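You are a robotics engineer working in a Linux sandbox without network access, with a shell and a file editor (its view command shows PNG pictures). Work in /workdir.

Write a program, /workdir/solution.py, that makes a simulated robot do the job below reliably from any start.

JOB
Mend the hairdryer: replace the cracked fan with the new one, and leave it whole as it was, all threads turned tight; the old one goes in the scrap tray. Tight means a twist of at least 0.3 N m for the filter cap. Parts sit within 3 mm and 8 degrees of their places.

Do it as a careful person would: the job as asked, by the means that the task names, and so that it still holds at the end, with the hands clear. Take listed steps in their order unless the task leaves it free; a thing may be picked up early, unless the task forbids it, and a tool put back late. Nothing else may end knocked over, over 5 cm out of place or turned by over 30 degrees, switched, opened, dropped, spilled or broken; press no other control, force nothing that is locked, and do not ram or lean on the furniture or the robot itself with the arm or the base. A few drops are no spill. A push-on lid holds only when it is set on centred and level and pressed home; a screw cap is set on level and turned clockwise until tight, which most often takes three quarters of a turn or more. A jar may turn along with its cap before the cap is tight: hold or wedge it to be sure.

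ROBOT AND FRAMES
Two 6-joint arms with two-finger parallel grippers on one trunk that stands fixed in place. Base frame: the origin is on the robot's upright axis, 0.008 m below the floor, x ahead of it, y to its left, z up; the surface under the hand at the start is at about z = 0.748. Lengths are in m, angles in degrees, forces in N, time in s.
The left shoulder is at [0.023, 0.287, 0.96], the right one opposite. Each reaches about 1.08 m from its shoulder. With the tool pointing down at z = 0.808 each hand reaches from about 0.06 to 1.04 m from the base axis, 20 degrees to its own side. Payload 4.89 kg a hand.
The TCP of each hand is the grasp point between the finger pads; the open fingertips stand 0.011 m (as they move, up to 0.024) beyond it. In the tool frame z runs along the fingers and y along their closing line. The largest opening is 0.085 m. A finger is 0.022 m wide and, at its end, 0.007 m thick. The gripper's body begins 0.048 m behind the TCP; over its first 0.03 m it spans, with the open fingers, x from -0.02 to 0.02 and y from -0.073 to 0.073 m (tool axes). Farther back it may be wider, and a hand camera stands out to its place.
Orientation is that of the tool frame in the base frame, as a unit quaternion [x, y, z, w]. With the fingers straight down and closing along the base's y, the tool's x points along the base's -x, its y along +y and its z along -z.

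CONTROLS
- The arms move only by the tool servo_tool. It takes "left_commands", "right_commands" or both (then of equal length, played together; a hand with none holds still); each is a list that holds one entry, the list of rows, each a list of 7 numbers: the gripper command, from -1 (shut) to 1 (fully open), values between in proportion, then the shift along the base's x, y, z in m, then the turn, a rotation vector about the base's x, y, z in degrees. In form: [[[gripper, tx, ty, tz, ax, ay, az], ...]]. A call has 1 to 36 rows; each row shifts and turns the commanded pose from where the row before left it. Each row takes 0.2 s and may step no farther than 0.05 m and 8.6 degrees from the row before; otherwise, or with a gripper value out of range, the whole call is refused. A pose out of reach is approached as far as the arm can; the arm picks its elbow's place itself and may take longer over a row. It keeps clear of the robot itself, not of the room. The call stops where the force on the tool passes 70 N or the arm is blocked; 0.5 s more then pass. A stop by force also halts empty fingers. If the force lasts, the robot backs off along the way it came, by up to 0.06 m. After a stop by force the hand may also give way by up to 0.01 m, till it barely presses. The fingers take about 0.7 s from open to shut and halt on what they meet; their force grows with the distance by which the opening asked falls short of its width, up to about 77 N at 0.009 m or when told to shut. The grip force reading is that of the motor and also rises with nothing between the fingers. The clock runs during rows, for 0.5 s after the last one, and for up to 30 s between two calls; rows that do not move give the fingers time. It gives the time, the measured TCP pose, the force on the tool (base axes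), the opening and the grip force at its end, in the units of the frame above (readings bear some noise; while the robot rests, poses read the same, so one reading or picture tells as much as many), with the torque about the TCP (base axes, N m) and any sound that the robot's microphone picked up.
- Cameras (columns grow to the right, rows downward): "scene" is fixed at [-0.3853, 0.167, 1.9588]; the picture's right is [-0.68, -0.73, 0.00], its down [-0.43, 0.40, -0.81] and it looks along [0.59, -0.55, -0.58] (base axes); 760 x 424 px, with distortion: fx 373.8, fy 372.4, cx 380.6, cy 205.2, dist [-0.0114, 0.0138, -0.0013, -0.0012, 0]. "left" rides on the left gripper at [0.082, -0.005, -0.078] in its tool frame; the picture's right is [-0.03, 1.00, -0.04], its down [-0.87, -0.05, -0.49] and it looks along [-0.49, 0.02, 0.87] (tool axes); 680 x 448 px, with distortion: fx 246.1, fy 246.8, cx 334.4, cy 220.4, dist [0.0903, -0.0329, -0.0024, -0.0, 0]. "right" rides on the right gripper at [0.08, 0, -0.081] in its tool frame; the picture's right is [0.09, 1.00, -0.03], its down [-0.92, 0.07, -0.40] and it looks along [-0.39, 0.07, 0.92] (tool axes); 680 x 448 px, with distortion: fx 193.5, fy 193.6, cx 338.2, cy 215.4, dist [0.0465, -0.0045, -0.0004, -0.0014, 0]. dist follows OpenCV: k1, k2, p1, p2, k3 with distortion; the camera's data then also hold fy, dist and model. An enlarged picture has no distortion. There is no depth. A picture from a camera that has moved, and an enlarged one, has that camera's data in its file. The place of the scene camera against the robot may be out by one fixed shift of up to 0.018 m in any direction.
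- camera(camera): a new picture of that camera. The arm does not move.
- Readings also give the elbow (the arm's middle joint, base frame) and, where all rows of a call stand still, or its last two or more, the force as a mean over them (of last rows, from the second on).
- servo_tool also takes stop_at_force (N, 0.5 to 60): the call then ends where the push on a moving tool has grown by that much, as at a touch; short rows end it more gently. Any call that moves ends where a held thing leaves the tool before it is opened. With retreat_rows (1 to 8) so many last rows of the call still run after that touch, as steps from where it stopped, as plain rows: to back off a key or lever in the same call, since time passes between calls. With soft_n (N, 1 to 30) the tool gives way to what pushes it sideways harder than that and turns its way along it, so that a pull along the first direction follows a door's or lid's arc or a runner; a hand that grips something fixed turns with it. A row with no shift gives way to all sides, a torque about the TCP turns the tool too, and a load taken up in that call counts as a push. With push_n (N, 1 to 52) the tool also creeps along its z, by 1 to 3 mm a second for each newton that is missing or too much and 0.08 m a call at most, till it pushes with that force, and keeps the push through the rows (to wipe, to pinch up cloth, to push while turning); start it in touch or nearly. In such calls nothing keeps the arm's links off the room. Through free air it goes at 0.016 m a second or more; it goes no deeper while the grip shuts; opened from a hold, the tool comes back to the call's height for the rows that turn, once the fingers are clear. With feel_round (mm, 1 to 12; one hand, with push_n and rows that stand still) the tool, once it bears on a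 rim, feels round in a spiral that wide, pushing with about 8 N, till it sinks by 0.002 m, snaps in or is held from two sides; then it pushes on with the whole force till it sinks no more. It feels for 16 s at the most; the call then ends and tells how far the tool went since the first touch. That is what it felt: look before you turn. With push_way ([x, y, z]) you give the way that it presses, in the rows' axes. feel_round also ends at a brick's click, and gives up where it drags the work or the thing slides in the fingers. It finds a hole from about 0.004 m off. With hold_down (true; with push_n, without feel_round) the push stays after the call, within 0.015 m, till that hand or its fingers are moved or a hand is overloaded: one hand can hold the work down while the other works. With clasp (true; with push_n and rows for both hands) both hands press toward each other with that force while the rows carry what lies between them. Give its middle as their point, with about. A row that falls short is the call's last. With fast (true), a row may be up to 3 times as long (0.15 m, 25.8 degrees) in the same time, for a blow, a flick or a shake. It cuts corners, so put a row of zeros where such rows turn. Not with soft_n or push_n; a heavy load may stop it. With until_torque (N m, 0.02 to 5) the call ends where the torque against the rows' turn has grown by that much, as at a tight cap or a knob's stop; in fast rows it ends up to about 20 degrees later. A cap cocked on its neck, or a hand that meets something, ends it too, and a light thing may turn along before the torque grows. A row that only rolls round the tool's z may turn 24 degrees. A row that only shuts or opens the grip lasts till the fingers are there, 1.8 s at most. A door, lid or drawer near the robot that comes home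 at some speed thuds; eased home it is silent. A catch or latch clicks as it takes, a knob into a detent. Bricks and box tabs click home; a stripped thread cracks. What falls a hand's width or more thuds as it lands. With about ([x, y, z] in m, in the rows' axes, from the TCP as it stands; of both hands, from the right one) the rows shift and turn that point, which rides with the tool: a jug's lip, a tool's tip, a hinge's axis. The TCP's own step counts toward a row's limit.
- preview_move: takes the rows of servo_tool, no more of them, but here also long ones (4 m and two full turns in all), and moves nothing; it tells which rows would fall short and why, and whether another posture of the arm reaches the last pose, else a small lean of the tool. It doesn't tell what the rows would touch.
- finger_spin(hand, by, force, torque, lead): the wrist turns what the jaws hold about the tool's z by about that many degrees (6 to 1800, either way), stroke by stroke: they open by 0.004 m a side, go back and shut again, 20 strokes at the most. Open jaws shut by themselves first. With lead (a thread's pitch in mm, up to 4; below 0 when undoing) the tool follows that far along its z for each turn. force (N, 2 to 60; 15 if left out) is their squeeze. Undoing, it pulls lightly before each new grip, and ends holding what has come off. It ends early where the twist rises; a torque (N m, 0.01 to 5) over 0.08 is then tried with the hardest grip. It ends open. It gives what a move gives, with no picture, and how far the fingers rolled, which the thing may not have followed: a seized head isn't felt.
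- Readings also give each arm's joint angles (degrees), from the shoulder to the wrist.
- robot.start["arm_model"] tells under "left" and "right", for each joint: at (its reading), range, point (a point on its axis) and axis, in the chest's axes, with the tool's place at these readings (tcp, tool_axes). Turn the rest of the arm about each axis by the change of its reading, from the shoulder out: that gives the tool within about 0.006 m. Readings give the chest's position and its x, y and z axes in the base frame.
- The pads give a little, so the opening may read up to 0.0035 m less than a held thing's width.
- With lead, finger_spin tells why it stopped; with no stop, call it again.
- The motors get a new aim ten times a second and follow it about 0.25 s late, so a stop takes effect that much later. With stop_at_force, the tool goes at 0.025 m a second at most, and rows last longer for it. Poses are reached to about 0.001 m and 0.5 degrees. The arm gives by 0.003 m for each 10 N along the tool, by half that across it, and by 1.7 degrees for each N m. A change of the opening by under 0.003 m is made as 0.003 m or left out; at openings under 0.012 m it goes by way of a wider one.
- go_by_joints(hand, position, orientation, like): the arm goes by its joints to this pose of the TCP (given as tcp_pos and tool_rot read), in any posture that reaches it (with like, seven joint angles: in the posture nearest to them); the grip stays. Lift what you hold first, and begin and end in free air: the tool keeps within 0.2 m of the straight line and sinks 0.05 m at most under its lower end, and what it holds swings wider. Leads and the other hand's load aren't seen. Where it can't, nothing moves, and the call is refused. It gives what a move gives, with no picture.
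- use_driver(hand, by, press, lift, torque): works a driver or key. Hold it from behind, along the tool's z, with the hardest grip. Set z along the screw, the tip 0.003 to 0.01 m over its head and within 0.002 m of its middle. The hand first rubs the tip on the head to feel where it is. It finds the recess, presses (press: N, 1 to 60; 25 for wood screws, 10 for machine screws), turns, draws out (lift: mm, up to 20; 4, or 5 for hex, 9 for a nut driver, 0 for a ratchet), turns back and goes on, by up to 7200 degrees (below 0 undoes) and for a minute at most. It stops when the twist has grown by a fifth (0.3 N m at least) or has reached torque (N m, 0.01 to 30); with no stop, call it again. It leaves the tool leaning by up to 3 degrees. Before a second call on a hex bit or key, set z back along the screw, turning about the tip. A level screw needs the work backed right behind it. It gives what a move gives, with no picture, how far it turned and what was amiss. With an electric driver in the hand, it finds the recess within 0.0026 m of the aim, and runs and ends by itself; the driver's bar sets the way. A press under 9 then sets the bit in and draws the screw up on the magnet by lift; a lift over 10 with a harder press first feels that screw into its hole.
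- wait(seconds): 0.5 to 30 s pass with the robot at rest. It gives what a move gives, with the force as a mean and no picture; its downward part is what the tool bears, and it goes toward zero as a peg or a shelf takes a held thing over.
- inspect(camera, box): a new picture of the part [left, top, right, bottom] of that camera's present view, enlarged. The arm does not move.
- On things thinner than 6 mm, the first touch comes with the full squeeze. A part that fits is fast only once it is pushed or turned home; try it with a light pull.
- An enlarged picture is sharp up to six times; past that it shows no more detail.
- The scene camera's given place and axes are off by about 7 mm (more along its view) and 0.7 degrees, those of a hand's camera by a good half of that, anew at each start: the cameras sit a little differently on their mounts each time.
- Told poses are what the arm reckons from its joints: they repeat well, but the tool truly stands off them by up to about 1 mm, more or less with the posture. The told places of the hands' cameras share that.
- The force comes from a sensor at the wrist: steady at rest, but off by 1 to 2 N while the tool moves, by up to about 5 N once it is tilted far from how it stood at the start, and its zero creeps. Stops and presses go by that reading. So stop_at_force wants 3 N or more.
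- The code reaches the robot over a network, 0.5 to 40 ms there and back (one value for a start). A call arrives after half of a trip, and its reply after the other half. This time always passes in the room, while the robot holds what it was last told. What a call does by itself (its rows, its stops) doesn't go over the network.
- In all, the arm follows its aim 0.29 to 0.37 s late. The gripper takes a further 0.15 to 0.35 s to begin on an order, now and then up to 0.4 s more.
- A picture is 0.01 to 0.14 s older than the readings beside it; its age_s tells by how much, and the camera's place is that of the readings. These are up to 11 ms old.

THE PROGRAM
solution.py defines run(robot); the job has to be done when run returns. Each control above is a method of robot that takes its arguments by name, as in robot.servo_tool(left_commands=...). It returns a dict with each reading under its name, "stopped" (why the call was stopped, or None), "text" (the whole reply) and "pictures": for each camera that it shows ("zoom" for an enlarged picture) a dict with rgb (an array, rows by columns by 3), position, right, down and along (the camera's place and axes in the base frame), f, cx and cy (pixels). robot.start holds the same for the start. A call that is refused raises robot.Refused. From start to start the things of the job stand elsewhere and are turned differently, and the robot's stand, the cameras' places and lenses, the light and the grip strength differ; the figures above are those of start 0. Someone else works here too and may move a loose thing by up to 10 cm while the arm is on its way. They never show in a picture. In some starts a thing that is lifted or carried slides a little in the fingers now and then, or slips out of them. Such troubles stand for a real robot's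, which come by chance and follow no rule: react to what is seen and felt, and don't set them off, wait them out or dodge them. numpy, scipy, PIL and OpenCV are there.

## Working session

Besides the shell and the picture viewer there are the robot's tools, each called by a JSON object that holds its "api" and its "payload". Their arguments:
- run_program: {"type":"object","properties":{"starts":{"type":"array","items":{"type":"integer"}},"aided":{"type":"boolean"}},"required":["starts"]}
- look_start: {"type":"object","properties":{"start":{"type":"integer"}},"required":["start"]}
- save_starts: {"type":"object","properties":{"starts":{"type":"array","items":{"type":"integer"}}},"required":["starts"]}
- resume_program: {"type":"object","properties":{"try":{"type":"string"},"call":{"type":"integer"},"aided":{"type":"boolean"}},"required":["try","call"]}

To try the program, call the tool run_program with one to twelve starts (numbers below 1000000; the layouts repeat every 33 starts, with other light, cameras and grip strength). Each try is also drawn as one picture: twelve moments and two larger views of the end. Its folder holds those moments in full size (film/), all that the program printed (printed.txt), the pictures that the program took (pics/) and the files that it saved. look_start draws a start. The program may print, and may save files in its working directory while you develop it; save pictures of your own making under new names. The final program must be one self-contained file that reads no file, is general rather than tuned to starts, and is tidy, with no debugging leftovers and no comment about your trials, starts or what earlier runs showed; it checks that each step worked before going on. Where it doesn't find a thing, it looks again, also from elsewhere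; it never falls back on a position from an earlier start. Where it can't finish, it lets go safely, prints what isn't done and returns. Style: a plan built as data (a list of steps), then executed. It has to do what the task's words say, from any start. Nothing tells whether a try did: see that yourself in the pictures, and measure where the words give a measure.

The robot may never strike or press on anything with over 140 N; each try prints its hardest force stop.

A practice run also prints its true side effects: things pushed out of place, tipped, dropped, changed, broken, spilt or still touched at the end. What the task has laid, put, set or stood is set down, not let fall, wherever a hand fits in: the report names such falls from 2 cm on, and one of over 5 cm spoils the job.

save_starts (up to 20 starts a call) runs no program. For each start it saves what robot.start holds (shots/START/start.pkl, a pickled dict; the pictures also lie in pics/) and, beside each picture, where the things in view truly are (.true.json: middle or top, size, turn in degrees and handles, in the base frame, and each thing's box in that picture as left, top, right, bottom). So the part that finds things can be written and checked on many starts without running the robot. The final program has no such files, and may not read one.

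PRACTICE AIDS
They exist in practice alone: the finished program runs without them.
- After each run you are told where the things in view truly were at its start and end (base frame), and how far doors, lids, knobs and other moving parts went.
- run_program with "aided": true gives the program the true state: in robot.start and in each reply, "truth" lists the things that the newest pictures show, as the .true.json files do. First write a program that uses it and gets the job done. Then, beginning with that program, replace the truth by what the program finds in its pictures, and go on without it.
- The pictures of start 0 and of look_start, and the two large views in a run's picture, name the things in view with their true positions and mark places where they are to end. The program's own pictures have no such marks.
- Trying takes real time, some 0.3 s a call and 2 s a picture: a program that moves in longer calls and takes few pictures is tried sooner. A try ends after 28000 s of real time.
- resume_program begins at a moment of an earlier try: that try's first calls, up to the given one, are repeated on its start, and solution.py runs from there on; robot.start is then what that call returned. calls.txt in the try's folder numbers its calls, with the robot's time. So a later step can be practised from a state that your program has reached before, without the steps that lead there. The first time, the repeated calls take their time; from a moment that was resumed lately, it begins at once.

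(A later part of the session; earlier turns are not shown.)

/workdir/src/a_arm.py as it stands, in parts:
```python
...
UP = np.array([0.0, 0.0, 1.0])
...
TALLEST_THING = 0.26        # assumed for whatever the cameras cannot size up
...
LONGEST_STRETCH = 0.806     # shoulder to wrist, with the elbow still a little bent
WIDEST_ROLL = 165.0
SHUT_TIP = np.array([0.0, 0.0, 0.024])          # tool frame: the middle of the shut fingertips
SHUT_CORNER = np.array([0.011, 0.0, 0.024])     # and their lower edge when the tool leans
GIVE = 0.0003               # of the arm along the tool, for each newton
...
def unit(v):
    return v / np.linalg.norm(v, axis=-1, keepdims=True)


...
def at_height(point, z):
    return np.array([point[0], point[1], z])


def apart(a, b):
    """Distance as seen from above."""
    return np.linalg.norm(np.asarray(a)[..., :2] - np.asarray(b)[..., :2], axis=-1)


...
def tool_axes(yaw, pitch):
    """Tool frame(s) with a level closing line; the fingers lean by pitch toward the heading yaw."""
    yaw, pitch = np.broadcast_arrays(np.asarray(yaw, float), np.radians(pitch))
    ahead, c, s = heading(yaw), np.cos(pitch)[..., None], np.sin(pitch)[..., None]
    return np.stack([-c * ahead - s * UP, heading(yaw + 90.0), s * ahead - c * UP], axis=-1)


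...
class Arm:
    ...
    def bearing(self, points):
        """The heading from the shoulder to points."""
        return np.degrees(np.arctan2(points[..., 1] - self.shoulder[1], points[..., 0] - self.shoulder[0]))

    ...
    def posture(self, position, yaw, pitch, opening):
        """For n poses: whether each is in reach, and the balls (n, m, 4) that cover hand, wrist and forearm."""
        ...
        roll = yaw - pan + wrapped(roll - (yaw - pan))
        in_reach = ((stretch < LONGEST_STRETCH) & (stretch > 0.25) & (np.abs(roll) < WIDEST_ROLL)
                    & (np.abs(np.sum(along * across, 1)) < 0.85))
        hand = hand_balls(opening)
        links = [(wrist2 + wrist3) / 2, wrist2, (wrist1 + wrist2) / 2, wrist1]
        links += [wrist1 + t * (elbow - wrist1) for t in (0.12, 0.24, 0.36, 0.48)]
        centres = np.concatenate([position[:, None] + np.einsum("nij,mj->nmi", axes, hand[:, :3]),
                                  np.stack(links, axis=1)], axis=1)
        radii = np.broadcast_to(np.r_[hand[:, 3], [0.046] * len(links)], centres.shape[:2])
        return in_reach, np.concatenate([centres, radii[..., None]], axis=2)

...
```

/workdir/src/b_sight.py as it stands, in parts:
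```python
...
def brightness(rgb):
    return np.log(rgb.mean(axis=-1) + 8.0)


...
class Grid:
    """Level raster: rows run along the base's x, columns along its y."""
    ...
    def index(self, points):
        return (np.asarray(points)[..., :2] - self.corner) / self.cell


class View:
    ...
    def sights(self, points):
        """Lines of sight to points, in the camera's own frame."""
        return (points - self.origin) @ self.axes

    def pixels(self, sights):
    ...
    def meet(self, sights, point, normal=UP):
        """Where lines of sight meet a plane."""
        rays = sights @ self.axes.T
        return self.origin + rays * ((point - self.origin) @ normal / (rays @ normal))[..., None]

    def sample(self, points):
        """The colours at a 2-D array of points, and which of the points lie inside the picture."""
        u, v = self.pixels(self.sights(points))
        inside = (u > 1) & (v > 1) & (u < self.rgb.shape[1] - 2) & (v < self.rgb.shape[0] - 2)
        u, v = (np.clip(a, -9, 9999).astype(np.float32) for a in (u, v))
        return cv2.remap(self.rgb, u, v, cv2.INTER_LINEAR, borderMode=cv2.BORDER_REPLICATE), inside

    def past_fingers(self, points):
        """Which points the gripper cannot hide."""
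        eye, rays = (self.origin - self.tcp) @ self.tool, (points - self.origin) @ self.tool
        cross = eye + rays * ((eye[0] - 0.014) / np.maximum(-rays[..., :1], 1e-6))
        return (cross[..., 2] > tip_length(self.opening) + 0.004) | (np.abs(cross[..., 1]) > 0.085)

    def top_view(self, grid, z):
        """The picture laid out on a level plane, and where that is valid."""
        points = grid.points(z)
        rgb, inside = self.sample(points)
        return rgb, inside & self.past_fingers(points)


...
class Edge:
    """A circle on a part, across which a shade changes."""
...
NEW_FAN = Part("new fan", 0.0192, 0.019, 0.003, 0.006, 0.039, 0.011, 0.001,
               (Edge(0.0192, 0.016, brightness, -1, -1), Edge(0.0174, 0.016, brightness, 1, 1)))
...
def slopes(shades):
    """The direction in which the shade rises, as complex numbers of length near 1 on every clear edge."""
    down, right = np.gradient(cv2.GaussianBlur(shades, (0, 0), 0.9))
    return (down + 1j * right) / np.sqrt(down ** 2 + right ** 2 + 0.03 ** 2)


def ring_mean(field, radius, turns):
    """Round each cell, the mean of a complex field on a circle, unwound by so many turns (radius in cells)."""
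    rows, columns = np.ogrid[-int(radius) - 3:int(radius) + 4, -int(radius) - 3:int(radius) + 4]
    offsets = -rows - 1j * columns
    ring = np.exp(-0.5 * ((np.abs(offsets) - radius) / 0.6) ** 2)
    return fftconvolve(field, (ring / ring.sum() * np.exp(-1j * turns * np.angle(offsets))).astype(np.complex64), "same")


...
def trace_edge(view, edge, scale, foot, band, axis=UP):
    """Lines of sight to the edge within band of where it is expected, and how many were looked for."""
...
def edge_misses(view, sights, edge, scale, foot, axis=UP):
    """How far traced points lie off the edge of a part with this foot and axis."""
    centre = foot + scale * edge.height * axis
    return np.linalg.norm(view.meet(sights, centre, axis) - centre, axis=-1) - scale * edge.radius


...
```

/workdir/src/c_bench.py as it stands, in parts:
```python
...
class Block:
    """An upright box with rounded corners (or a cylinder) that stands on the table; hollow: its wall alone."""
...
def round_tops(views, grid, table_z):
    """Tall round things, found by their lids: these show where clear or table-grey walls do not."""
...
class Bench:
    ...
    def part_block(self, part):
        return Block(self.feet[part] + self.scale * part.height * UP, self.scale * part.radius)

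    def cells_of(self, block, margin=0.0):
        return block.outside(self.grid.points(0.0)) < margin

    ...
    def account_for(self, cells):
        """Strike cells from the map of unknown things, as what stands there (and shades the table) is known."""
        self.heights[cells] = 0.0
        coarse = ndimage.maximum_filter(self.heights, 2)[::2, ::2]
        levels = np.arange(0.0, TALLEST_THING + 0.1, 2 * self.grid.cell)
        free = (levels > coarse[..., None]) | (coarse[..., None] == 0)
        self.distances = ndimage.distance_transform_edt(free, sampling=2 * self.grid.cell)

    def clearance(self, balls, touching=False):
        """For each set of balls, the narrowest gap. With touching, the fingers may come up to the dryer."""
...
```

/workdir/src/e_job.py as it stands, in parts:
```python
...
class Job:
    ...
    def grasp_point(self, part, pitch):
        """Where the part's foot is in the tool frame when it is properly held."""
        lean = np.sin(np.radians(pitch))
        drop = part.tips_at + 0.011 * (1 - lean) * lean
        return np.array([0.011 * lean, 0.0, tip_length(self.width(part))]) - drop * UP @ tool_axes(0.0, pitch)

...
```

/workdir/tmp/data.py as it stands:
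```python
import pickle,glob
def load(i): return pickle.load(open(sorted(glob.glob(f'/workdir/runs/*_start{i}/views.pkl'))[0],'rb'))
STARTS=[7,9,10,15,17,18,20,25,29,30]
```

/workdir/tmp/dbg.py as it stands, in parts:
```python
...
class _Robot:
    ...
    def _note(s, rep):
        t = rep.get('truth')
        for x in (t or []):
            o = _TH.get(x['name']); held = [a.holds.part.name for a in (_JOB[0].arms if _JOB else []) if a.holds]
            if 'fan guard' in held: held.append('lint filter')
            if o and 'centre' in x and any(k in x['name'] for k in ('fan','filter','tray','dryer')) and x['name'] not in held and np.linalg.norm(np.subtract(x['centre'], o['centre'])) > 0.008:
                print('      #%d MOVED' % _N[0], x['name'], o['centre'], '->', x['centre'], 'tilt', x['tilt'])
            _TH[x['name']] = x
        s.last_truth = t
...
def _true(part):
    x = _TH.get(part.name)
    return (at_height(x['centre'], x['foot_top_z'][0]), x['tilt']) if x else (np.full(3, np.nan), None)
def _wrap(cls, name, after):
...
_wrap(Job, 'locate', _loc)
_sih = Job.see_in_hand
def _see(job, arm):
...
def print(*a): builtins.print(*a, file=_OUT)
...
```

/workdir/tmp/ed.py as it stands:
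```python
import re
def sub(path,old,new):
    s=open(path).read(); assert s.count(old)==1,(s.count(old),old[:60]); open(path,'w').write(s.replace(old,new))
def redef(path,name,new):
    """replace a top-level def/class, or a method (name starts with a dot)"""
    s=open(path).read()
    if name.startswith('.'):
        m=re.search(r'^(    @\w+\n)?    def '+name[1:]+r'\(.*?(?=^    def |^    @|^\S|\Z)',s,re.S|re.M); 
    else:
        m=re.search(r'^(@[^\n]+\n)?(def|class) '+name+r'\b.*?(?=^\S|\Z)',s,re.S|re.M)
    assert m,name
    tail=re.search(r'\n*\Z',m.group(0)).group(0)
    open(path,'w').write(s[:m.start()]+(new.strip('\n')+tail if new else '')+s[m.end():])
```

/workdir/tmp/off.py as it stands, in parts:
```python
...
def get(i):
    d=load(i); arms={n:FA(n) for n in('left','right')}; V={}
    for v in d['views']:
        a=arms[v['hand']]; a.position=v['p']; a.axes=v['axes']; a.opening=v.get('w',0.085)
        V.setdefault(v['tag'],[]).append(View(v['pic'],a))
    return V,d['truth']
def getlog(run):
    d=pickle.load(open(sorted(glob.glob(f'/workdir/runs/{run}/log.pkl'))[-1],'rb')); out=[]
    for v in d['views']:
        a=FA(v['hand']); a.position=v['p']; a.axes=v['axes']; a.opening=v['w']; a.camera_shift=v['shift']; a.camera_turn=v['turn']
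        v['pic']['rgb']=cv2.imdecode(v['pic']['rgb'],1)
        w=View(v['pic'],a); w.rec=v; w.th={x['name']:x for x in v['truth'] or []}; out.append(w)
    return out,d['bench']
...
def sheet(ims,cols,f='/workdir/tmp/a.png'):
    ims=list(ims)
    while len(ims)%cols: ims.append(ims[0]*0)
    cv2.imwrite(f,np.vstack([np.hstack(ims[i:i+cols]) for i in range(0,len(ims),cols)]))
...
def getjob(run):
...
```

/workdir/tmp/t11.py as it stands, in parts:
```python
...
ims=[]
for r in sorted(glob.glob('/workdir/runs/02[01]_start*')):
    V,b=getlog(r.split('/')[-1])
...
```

View /workdir/tmp/a.png

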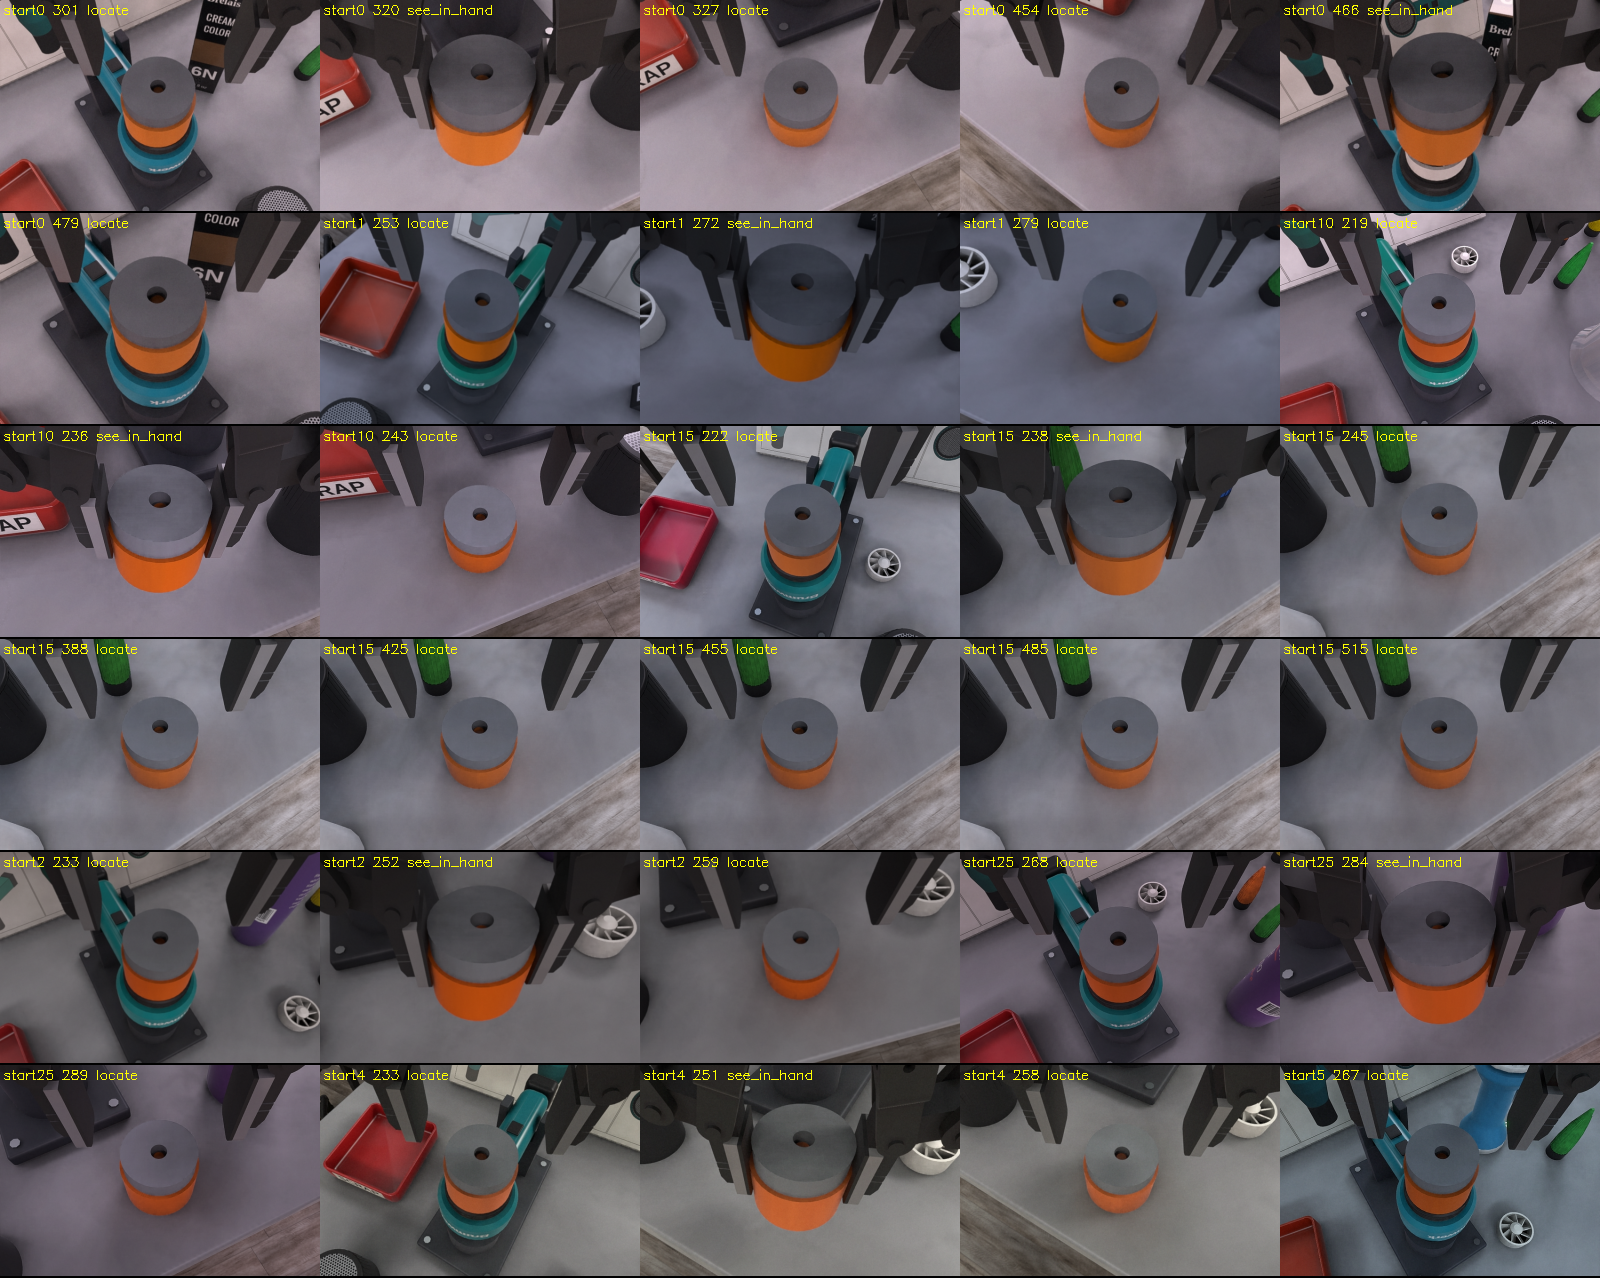

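```bash
cd /workdir/tmp && cat > t12.py <<'E'
from off import *
def orangeness(rgb): return 3.0*(rgb[...,0]-rgb[...,2])/(rgb.sum(axis=-1)+30.0)
D=[]
for r in sorted(glob.glob('/workdir/runs/02[01]_start*')):
    V,b=getlog(r.split('/')[-1]); seen=set()
    for v in V:
        if v.rec.get('part')=='fan guard' and v.rec.get('within',0)<0.05 and 'fan guard' in v.th:
            k=tuple(np.round(v.tcp,2))
            if k in seen: continue
            seen.add(k); t=v.th['fan guard']; D.append((r.split('_')[-1],v,b,at_height(t['centre'],t['foot_top_z'][0])))
pickle.dump([(n,v.rec,b['scale'],f) for n,v,b,f in D],open('guard.pkl','wb'))
# residual per spoke angle at the truth pose
for e in (Edge(0.0230,0.0,orangeness,-1,1),Edge(0.0210,0.028,orangeness,1,1),Edge(0.0045,0.039,brightness,1,-1),Edge(0.0045,0.039,brightness,1,1)):
  for tag in ('locate','see_in_hand'):
    A=[];M=[]
    for n,v,b,f in D:
        if v.rec['tag']!=tag: continue
        s,c=trace_edge(v,e,b['scale'],f,0.002); ctr=f+b['scale']*e.height*UP
        p=v.meet(s,ctr)-ctr; to=unit((v.origin-ctr)[:2]); A+=list(np.degrees(np.arccos(np.clip(unit(p[:,:2])@to,-1,1)))); M+=list(edge_misses(v,s,e,b['scale'],f))
    A=np.array(A);M=np.array(M)*1e3
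    print(e.radius,e.half,tag,[(a,int(((A>=a)&(A<a+15)).sum()),round(float(np.median(M[(A>=a)&(A<a+15)])),2)) for a in range(0,180,15) if ((A>=a)&(A<a+15)).sum()>5])
print([ (n,np.round(v.th['fan guard']['size'],4).tolist(),round(b['scale'],3)) for n,v,b,f in D[::6]])
E
python t12.py
```

```text
0.023 1 locate [(0, 241, 0.29), (15, 238, 0.29), (30, 242, 0.22), (45, 239, 0.21), (60, 238, 0.2), (75, 235, 0.62)]
0.023 1 see_in_hand [(0, 150, 0.1), (15, 150, -0.0), (30, 150, -0.05), (45, 150, -0.01), (60, 150, -0.09), (75, 138, 0.3)]
0.021 1 locate [(0, 240, 0.1), (15, 241, 0.1), (30, 241, 0.1), (45, 239, 0.1), (60, 240, 0.1), (75, 239, 0.4)]
0.021 1 see_in_hand [(0, 150, 0.1), (15, 150, 0.1), (30, 150, 0.1), (45, 150, 0.1), (60, 150, 0.1), (75, 149, 0.39)]
0.0045 -1 locate [(90, 239, -0.19), (105, 240, -0.1), (120, 237, -0.0), (135, 236, 0.01), (150, 230, 0.09), (165, 228, 0.1)]
0.0045 -1 see_in_hand [(90, 147, -0.09), (105, 154, -0.05), (120, 149, 0.0), (135, 148, 0.1), (150, 150, 0.2), (165, 148, 0.11)]
0.0045 1 locate [(0, 239, -0.4), (15, 244, -0.39), (30, 244, -0.31), (45, 239, -0.4), (60, 238, -0.31), (75, 238, -0.2)]
0.0045 1 see_in_hand [(0, 150, -0.31), (15, 152, -0.4), (30, 151, -0.4), (45, 150, -0.3), (60, 151, -0.2), (75, 148, -0.1)]
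[('start0', [0.046, 0.046, 0.035], np.float64(1.001)), ('start1', [0.046, 0.046, 0.035], np.float64(1.013)), ('start15', [0.047, 0.047, 0.035], np.float64(1.018)), ('start25', [0.048, 0.048, 0.037], np.float64(1.055)), ('start5', [0.046, 0.046, 0.035], np.float64(1.005)), ('start7', [0.045, 0.045, 0.034], np.float64(0.991)), ('start9', [0.046, 0.046, 0.034], np.float64(0.994))]
```

{"api": "save_starts", "payload": {"starts": [43,58,57,61]}}

```text
shots/43: start.pkl, pics/000_scene.true.json, pics/000_right.true.json, pics/000_left.true.json
shots/58: start.pkl, pics/000_scene.true.json, pics/000_right.true.json, pics/000_left.true.json
shots/57: start.pkl, pics/000_scene.true.json, pics/000_right.true.json, pics/000_left.true.json
shots/61: start.pkl, pics/000_scene.true.json, pics/000_right.true.json, pics/000_left.true.json
```

```bash
cd /workdir; cat tmp/t8.py; for r in 020_start0 021_start5; do grep -v MOVED runs/$r/log.txt | sed -n '/put the new fan on/,/screw the filter cap tight/p' | cut -c1-200; done
```

```text
from off import *
for i in (list(map(int,sys.argv[1:])) or STARTS):
    V,th=get(i)
    c=at_height(th['filter cap']['centre'],th['filter cap']['foot_top_z'][1]); tz=th['new fan']['foot_top_z'][0]
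    B=Bench(V['survey'],c,tz); seen={}
    for v in load(i)['views']:
        for x in v['truth']:
            if 'centre' in x and not any(k in x['name'] for k in('leaflet','hairdryer','tray','fan','filter')) and apart(x['centre'],c)<0.3: seen[tuple(x['centre'])]=x
    s=''
    for x in seen.values():
        r=min(x['size'][:2])/2*(0.0 if 'spike' in x['name'] or 'jar' in x['name'] else 0.8)
        P=at_height(x['centre'],x['foot_top_z'][1])+r*heading(np.arange(0,360,45.))
        d=B.clearance(np.c_[P,np.zeros(8)][:,None])
        s+=' %s(h%d):%d'%(x['name'].split()[-1],(x['foot_top_z'][1]-tz)*1e3,d.max()*1e3)
    print(i,s)
put the new fan on the shaft
    #343 travel left [ -50.   -84.4 -178.8] yaw 27 pitch 0 score 15.6
    #345 locate left new fan 0.025 ('vs guess', array([0.3, 0.2, 0. ]), 'vs truth', array([ 0.4, -0.2, -0.1]))
    #352 close new fan w 38.3 of 38.6 44.6 [0.5 0.  0.3]
    #361 travel left [  0.    0.  -39.2] yaw 33 pitch 0 score 24.2
    #362 in hand new fan match 0.79 tilt 0.2 y -0.1 change [-0.2  0.   0.8] vs truth [ 0.4  0.4 -0.5] 1
    #366 lower 0.5 [-0.3  0.4  0.5]
    #369 locate left new fan 0.01 ('vs guess', array([ 0.4, -0.5,  0. ]), 'vs truth', array([ 0.5, -0.5, -0.5]))
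press the new fan home
    #381 travel right [  0.    0.  -19.1] yaw 27 pitch 0 score 16.6
      #383 servo_tool {'push_n': 20} None {'heard': 'snap'} [-3.9, -1.8, 19.6] [0.01, 0.1, 0.03]
    #390 travel right [  0.    0.  -39.2] yaw 27 pitch 0 score 24.2
    #400 close new fan w 38.3 of 38.6 43.9 [-0.5 -0.4  2.6]
    #403 fast True
put the fan guard and the lint filter back
    #415 travel left [ -95.  -185.  -178.8] yaw -50 pitch 0 score 29.0
    #417 locate left fan guard 0.025 ('vs guess', array([ 0.3, -0.8,  0. ]), 'vs truth', array([ 0.4,  0.2, -0.1]))
    #426 close fan guard w 45.5 of 46.2 32.2 [ 0.1  0.3 -0.7]
    #434 travel left [  0.    0.  -43.2] yaw -37 pitch 0 score 24.2
    #435 in hand fan guard match 0.82 tilt 0.4 y -0.1 change [ 0.9  0.  -1.9] vs truth [-0.9  0.3  2.5] 0
    #439 lower 4.4 [-0.1  1.2  0.5]
      #440 servo_tool {'push_n': 10, 'feel_round': 1, 'push_way': [0, 0, -1]} None {'the left tool went since the first touch': [-0.0001, -0.0003, 0.0]} [-1.2, 2.1, 6.8] [-0.09, 0.07, -0.04]
    #442 lower 2.0 [0.2 1.6 0.4]
      #443 servo_tool {'push_n': 10, 'feel_round': 2, 'push_way': [0, 0, -1]} None {'the left tool went since the first touch': [-0.0019, 0.0029, -0.0001]} [-1.0, -0.8, 8.5] [-0.11, 0.02, -0.15]
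    #445 lower 2.1 [-1.2  0.2  0.7]
      #446 servo_tool {'push_n': 10, 'feel_round': 3, 'push_way': [0, 0, -1]} None {'the left tool went since the first touch': [-0.0009, -0.0012, -0.0002]} [2.2, 1.6, 6.9] [-0.11, -0.03, -0.02]
    #448 lower 1.6 [0.3 1.1 1.4]
    #451 locate left fan guard 0.01 ('vs guess', array([-0.6, -0.1,  0. ]), 'vs truth', array([-0.4, -0.1, -0.5]))
set the filter cap on its thread
    #456 travel left [-110.    70.  -178.8] yaw -37 pitch 0 score 28.8
    #458 locate left filter cap 0.025 ('vs guess', array([-0.1,  0.7,  0. ]), 'vs truth', array([ 0.1, -0.3, -0.1]))
    #467 close filter cap w 54.4 of 55.0 51.6 [0.2 0.1 0.2]
    #473 travel left [  0.    0.  -54.2] yaw -37 pitch 0 score 24.0
    #474 in hand filter cap match 1.00 tilt 0.5 y -0.6 change [ 0.2  0.  -0.2] vs truth [ 0.7 -0.4  0.4] 1
    #478 lower 6.7 [0.2 1.5 1.4]
    #481 locate left filter cap 0.01 ('vs guess', array([ 0.7, -0.6,  0. ]), 'vs truth', array([ 0.8, -0.6, -0.5]))
screw the filter cap tightgrep: runs/020_start0/log.txt: No such file or directory
```

```bash
cd /workdir/tmp; cat >> off.py <<'E'
import json
def shot(n):
    th={}
    for f in glob.glob(f'/workdir/shots/{n}/pics/*.true.json'):
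        d=json.load(open(f)); d=d if isinstance(d,list) else next(v for v in d.values() if isinstance(v,list))
        for x in d:
            if 'centre' in x: th[(x['name'],tuple(x['centre']))]=x
    return list(th.values())
E
cat > t13.py <<'E'
from off import *
for n in (10,43,25,58,24,57,28,61):
    T=shot(n); c=[x for x in T if x['name']=='filter cap'][0]
    print(n,c['centre'],'; '.join('%s %d,%d h%d'%(x['name'][-12:],*(np.subtract(x['centre'],c['centre'])[:2]*1e3),x['size'][2]*1e3) for x in T if 0.07<apart(x['centre'],c['centre'])<0.3 and 'leaflet' not in x['name']))
E
python t13.py
```

```text
10 [0.792, 0.046, 0.899] new fan 132,-117 h19; nfectant jar -87,-201 h253; n hair spike 37,-223 h78
43 [0.792, 0.046, 0.899] new fan 132,-117 h19; nfectant jar -87,-201 h253; scrap tray -4,157 h26
25 [0.818, 0.075, 0.907] new fan 144,-119 h20; ampoo bottle -50,-146 h190; scrap tray 5,157 h27
58 [0.818, 0.075, 0.907] new fan 144,-119 h20
24 [0.81, -0.045, 0.889] new fan 97,-138 h19; n hair spike -69,-214 h78;  shampoo can -120,196 h190; e hair spike -19,-226 h67
57 [0.81, -0.044, 0.889] new fan 97,-139 h19; n hair spike -69,-215 h78;  shampoo can -120,195 h190; e hair spike -19,-227 h67
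28 [0.809, -0.002, 0.91] new fan 136,-125 h20
61 [0.809, -0.002, 0.91] new fan 136,-125 h20; scrap tray 8,180 h28
```

```bash
cd /workdir/tmp; python - <<'E'
from ed import *
sub('../src/a_arm.py','''        radii = np.broadcast_to(np.r_[hand[:, 3], [0.046] * len(links)], centres.shape[:2])
''','''        radii = np.broadcast_to(np.r_[hand[:, 3], LINK_RADII], centres.shape[:2])
''')
sub('../src/a_arm.py','''WIDEST_ROLL = 165.0
''','''WIDEST_ROLL = 165.0
LINK_RADII = (0.056, 0.062, 0.060, 0.066, 0.060, 0.054, 0.050, 0.050)       # from the wrist up the forearm
''')
E
cat > t10.py <<'E'
from off import *
import matplotlib; matplotlib.use('Agg')
E
cat > t10.py <<'E'
from off import *
np.set_printoptions(precision=3)
ims=[]
for run in sys.argv[1:]:
    job,V,th=getjob(run); B=job.bench; t0=[v.th['new fan'] for v in V if 'new fan' in v.th][0]; f=at_height(t0['centre'],B.table_z)
    B.feet={NEW_FAN:f}; B.account_for(B.cells_of(B.part_block(NEW_FAN),0.02)); B.feet={}
    im=cv2.applyColorMap((B.heights/0.26*255).astype(np.uint8),cv2.COLORMAP_JET); im=cv2.resize(im,None,fx=2,fy=2,interpolation=0)
    P=lambda p:tuple((B.grid.index(p)[::-1]*2).astype(int).tolist())
    seen={tuple(x['centre']):x for v in V[:12] for x in v.rec['truth'] if 'centre' in x}
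    for x in seen.values():
        if 'leaflet' not in x['name']: cv2.circle(im,P(x['centre']),int(min(x['size'][:2])/0.0025),(255,255,255),1); cv2.putText(im,'%d'%(x['size'][2]*1e3),P(x['centre']),0,0.4,(255,255,255))
    for a in job.arms:
        for p in (0,5,10,15,20,25,30):
            yaws=a.bearing(f)+np.arange(-90,91,15.); pos=f-tool_axes(yaws,p)@job.grasp_point(NEW_FAN,p)
            ok,balls=a.posture(pos,yaws,p,.052); g=np.array([B.clearance(balls[:,k:k+1]) for k in range(balls.shape[1])])
            ok&=a.posture(pos+0.06*UP,yaws,p,.052)[0]
            if ok.any(): print(run,a.name,p,' '.join('%4d/%-2d'%(g[:,i].min()*1e3,g[:,i].argmin()) if ok[i] else '   -   ' for i in range(len(yaws))))
            if p==20:
                for b in balls[6][15:]: cv2.circle(im,P(b[:3]),int(b[3]*800),(255,0,255),1)
    ims.append(im)
sheet(ims,2)
E
python t10.py 021_start10 021_start25
```

```text
021_start10 left 20    -       -       -       -       -       -       5/9     -       -       -       -       -       -   
021_start10 left 25    -       -       -       -     -31/9   -20/9    -1/18   -2/18   -3/19    -       -       -       -   
021_start10 left 30    -       -       -     -31/9   -31/9   -24/9   -11/18  -15/18  -18/19    -       -       -       -   
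021_start10 right 10    -       -       -     -16/21  -19/18  -21/17  -25/17  -24/17  -19/17  -11/17    -       -       -   
021_start10 right 15    -       -     -33/20  -32/18  -38/18  -40/18  -44/17  -42/17  -36/17  -22/17  -26/19    -       -   
021_start10 right 20    -       -     -50/20  -49/20  -56/18  -58/18  -62/17  -59/17  -48/17  -34/19  -45/19    -       -   
021_start10 right 25    -     -53/20  -60/20  -60/20  -60/18  -60/17  -62/17  -62/17  -58/17  -40/19  -60/19  -64/19    -   
021_start10 right 30    -     -60/20  -60/20  -60/18  -60/18  -62/17  -62/17  -62/17  -59/17  -44/19  -66/19  -66/19    -   
021_start25 left 30    -       -       -       -     -31/9   -27/17  -26/18  -28/18    -       -       -       -       -   
021_start25 right 20    -       -       -       -     -61/17  -61/17  -52/17  -33/17  -47/20    -       -       -       -   
021_start25 right 25    -       -       -     -50/17  -62/17  -62/17  -54/17  -41/19  -54/19  -60/20    -       -       -   
021_start25 right 30    -       -       -     -60/18  -62/17  -62/17  -48/17  -51/19  -66/19  -61/19    -       -       -   
```

View /workdir/tmp/a.png

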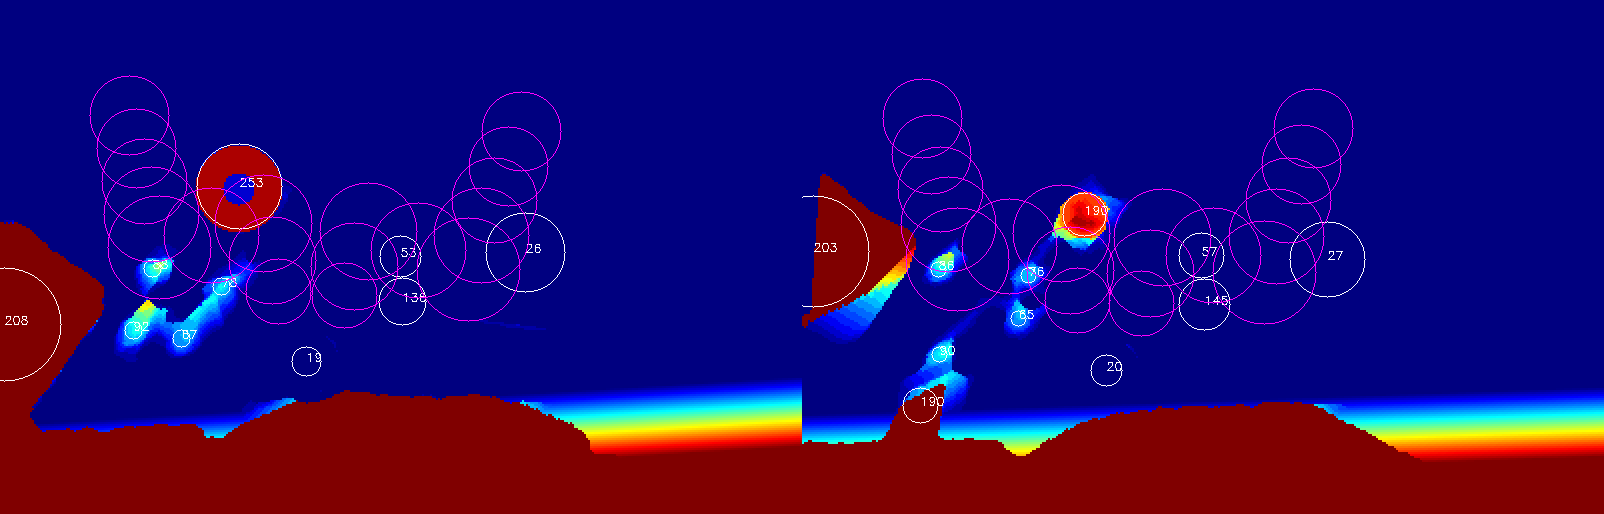

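```bash
cd /workdir/tmp; cat > t14.py <<'E'
import off
from off import *
for run in ('021_start10','021_start25'):
    job,V,th=getjob(run); B=job.bench; t0=[v.th['new fan'] for v in V if 'new fan' in v.th][0]; f=at_height(t0['centre'],B.table_z)
    print([ (np.round(b.top-[0,0,B.table_z],3).tolist(),round(b.radius,3)) for b in round_tops(job.views, Grid(B.top, np.array([0.22, 0.32]), 0.0025), B.table_z)])
    B.feet={NEW_FAN:f}; B.account_for(B.cells_of(B.part_block(NEW_FAN),0.02)); B.feet={}
    seen={tuple(x['centre']):x for v in V[:12] for x in v.rec['truth'] if 'centre' in x and not any(k in x['name'] for k in('leaflet','hairdryer','tray','fan','filter'))}
    print([(x['name'],x['centre'],x['size']) for x in seen.values() if apart(x['centre'],B.top)<.22])
    for true in (0,1):
        if true:
            B.heights[:]=0
            for x in seen.values(): B.heights[B.cells_of(Block(np.array(x['centre']),min(x['size'][:2])/2))]=min(x['size'][2],.22)
            B.account_for(B.heights<0)
        for off.LONGEST_STRETCH in (.806,.811,.815):
            s=''
            for a in job.arms:
                best=(-9,)
                for p in range(0,36,3):
                    T=np.arange(-90,91,4.); yaws=a.bearing(f)+T; pos=f-tool_axes(yaws,p)@job.grasp_point(NEW_FAN,p)
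                    ok,balls=a.posture(pos,yaws,p,.052); g=np.array([B.clearance(balls[:,k:k+1]) for k in range(balls.shape[1])]); g[:,~ok]=-9
                    i=g.min(0).argmax(); best=max(best,(round(g[:,i].min()*1e3),p,int(T[i]),int(g[:,i].argmin())))
                s+=' %s %s'%(a.name,best)
            print(run,true,off.LONGEST_STRETCH,s)
E
python t14.py; grep -n "preview" e*.py lib.py | head
```

```text
[([0.792, 0.046, 0.195], np.float64(0.026)), ([0.707, -0.157, 0.249], np.float64(0.054)), ([0.707, -0.157, 0.282], np.float64(0.02))]
[('disinfectant jar', [0.705, -0.155, 0.876], [0.108, 0.108, 0.253])]
021_start10 0 0.806  left (10, 21, 18, 18) right (-3, 6, 38, 4)
021_start10 0 0.811  left (15, 18, 6, 9) right (2, 3, 2, 1)
021_start10 0 0.815  left (15, 18, 6, 9) right (2, 3, 2, 1)
021_start10 1 0.806  left (10, 21, 18, 18) right (20, 18, 74, 9)
021_start10 1 0.811  left (15, 18, 6, 9) right (26, 18, 78, 9)
021_start10 1 0.815  left (19, 18, 18, 18) right (28, 15, 78, 17)
[([0.819, 0.075, 0.207], np.float64(0.029)), ([0.766, -0.072, 0.213], np.float64(0.029))]
[('silver shampoo bottle', [0.767, -0.071, 0.843], [0.056, 0.056, 0.19]), ('green hair spike', [0.843, -0.142, 0.786], [0.022, 0.022, 0.076])]
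021_start25 0 0.806  left (-9,) right (-9,)
021_start25 0 0.811  left (-9, 24, -10, 17) right (-9,)
021_start25 0 0.815  left (-9, 24, -10, 17) right (-9,)
021_start25 1 0.806  left (-9,) right (-4, 18, 26, 9)
021_start25 1 0.811  left (-9, 24, -10, 17) right (0, 15, 22, 17)
021_start25 1 0.815  left (-9, 24, -10, 17) right (2, 15, 26, 9)
```

```bash
cd /workdir/tmp; cat > t15.py <<'E'
from off import *
ims=[]
for r in sorted(glob.glob('/workdir/runs/021_start*')):
    job,V,th=getjob(r.split('/')[-1]); B=job.bench; views=job.views; grid=Grid(B.top, np.array([0.22, 0.32]), 0.0025); table_z=B.table_z
    seen={tuple(x['centre']):x for v in V[:12] for x in v.rec['truth'] if 'centre' in x and x['size'][2]>.11 and not any(k in x['name'] for k in('leaflet','hairdryer','trolley'))}
    heights, radii = np.arange(0.13, TALLEST_THING, 0.006), np.arange(0.014, 0.064, 0.0025)
    R=[]
    for height in heights:
        field, n = 0.0, 1.5
        for view in views:
            rgb, valid = view.top_view(grid, table_z + height)
            field, n = field + slopes(brightness(rgb)) ** 2 * valid, n + valid
        R.append([ring_mean((field / n).astype(np.complex64), r_ / grid.cell, 2).real for r_ in radii])
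    R=np.array(R)
    for x in seen.values():
        i,j=np.round(grid.index(x['centre'])).astype(int)
        if 3<i<grid.shape[0]-3 and 3<j<grid.shape[1]-3:
            L=R[:,:,i-2:i+3,j-2:j+3].max(axis=(2,3))
            print(r[-7:],x['name'][-14:],'r%d h%d'%(x['size'][0]*500,x['size'][2]*1e3),' '.join('%d:%d(%d)'%(h*1e3,l.max()*100,radii[l.argmax()]*1e3) for h,l in zip(heights,L) if l.max()>.2))
            P=at_height(x['centre'],x['foot_top_z'][1]-0.03); v=max(views,key=lambda v:v.past_fingers(P[None])[0]*v.sample(P[None,None])[1][0,0]*(1-abs(apart(v.origin,P)-0.2)))
            u,w=v.pixels(v.sights(P)); ims.append(cv2.resize(cv2.getRectSubPix(v.rgb.astype(np.uint8),(90,90),(float(u),float(w)))[::-1,::-1,::-1],None,fx=2.2,fy=2.2))
sheet(ims,8)
E
python t15.py
```

```text
_start1 hair color box r20 h155 130:21(21) 136:26(14) 142:23(16) 148:26(16) 154:44(16) 160:39(16) 166:20(14)
start10 sinfectant jar r54 h253 202:20(44) 208:26(46) 214:36(54) 220:50(51) 226:45(49) 232:31(46) 238:27(44) 244:23(41) 250:20(36)
start15 shampoo bottle r28 h190 130:24(29) 136:24(29) 142:26(24) 148:32(24) 154:43(21) 160:48(26) 166:52(29) 172:46(29) 178:43(29) 184:50(26) 190:58(24) 196:41(24) 202:20(26)
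start15 ry shampoo can r24 h190 136:20(16) 142:27(19) 148:28(21) 154:23(24) 172:21(26) 178:29(21) 184:50(21) 190:52(19) 196:32(19)
_start2 shampoo bottle r28 h190 136:24(29) 142:28(24) 148:33(24) 154:39(24) 160:45(26) 166:51(29) 172:54(29) 178:51(29) 184:55(29) 190:56(26) 196:47(24) 202:35(24) 208:28(21) 214:21(21) 220:20(16)
_start2 hair color box r20 h155 142:21(16) 148:27(19) 154:38(14) 160:32(16) 166:25(16)
start25 shampoo bottle r28 h190 130:25(26) 136:25(26) 142:24(24) 148:29(21) 154:37(24) 160:46(26) 166:51(29) 172:50(29) 178:46(29) 184:50(29) 190:51(26) 196:43(24) 202:30(26) 208:23(26) 214:21(24) 238:20(14)
_start3 hair color box r20 h155 130:27(24) 136:23(21) 142:21(24) 148:26(16) 154:39(14) 160:27(19) 166:20(19)
_start5 scalp massager r36 h158 130:39(31) 136:43(31) 142:45(34) 148:42(34) 154:41(24) 160:39(24) 166:33(24) 172:26(26) 178:22(24)
_start6 hair spray can r26 h210 154:26(14) 160:38(19) 166:44(21) 172:39(21) 178:25(26) 184:20(24) 202:30(24) 208:37(24) 214:32(19)
_start7 hair color box r20 h155 130:26(21) 136:24(21) 142:34(21) 148:37(19) 154:42(14) 160:29(14)
_start7 hair spray can r26 h210 154:25(14) 160:38(19) 166:44(21) 172:44(24) 178:34(24) 184:30(24) 190:28(24) 196:32(26) 202:41(24) 208:45(21) 214:36(21) 220:26(21) 226:20(21) 232:20(16) 238:23(16) 244:22(19)
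_start9 scalp massager r36 h158 130:37(34) 136:44(31) 142:43(34) 148:34(34) 154:34(24) 160:32(24) 166:29(21) 172:20(24)
_start9 shampoo bottle r28 h190 130:22(26) 142:22(24) 148:29(24) 154:39(24) 160:45(26) 166:46(29) 172:42(29) 178:41(31) 184:42(26) 190:50(24) 196:40(24) 202:27(24) 208:20(21)
```

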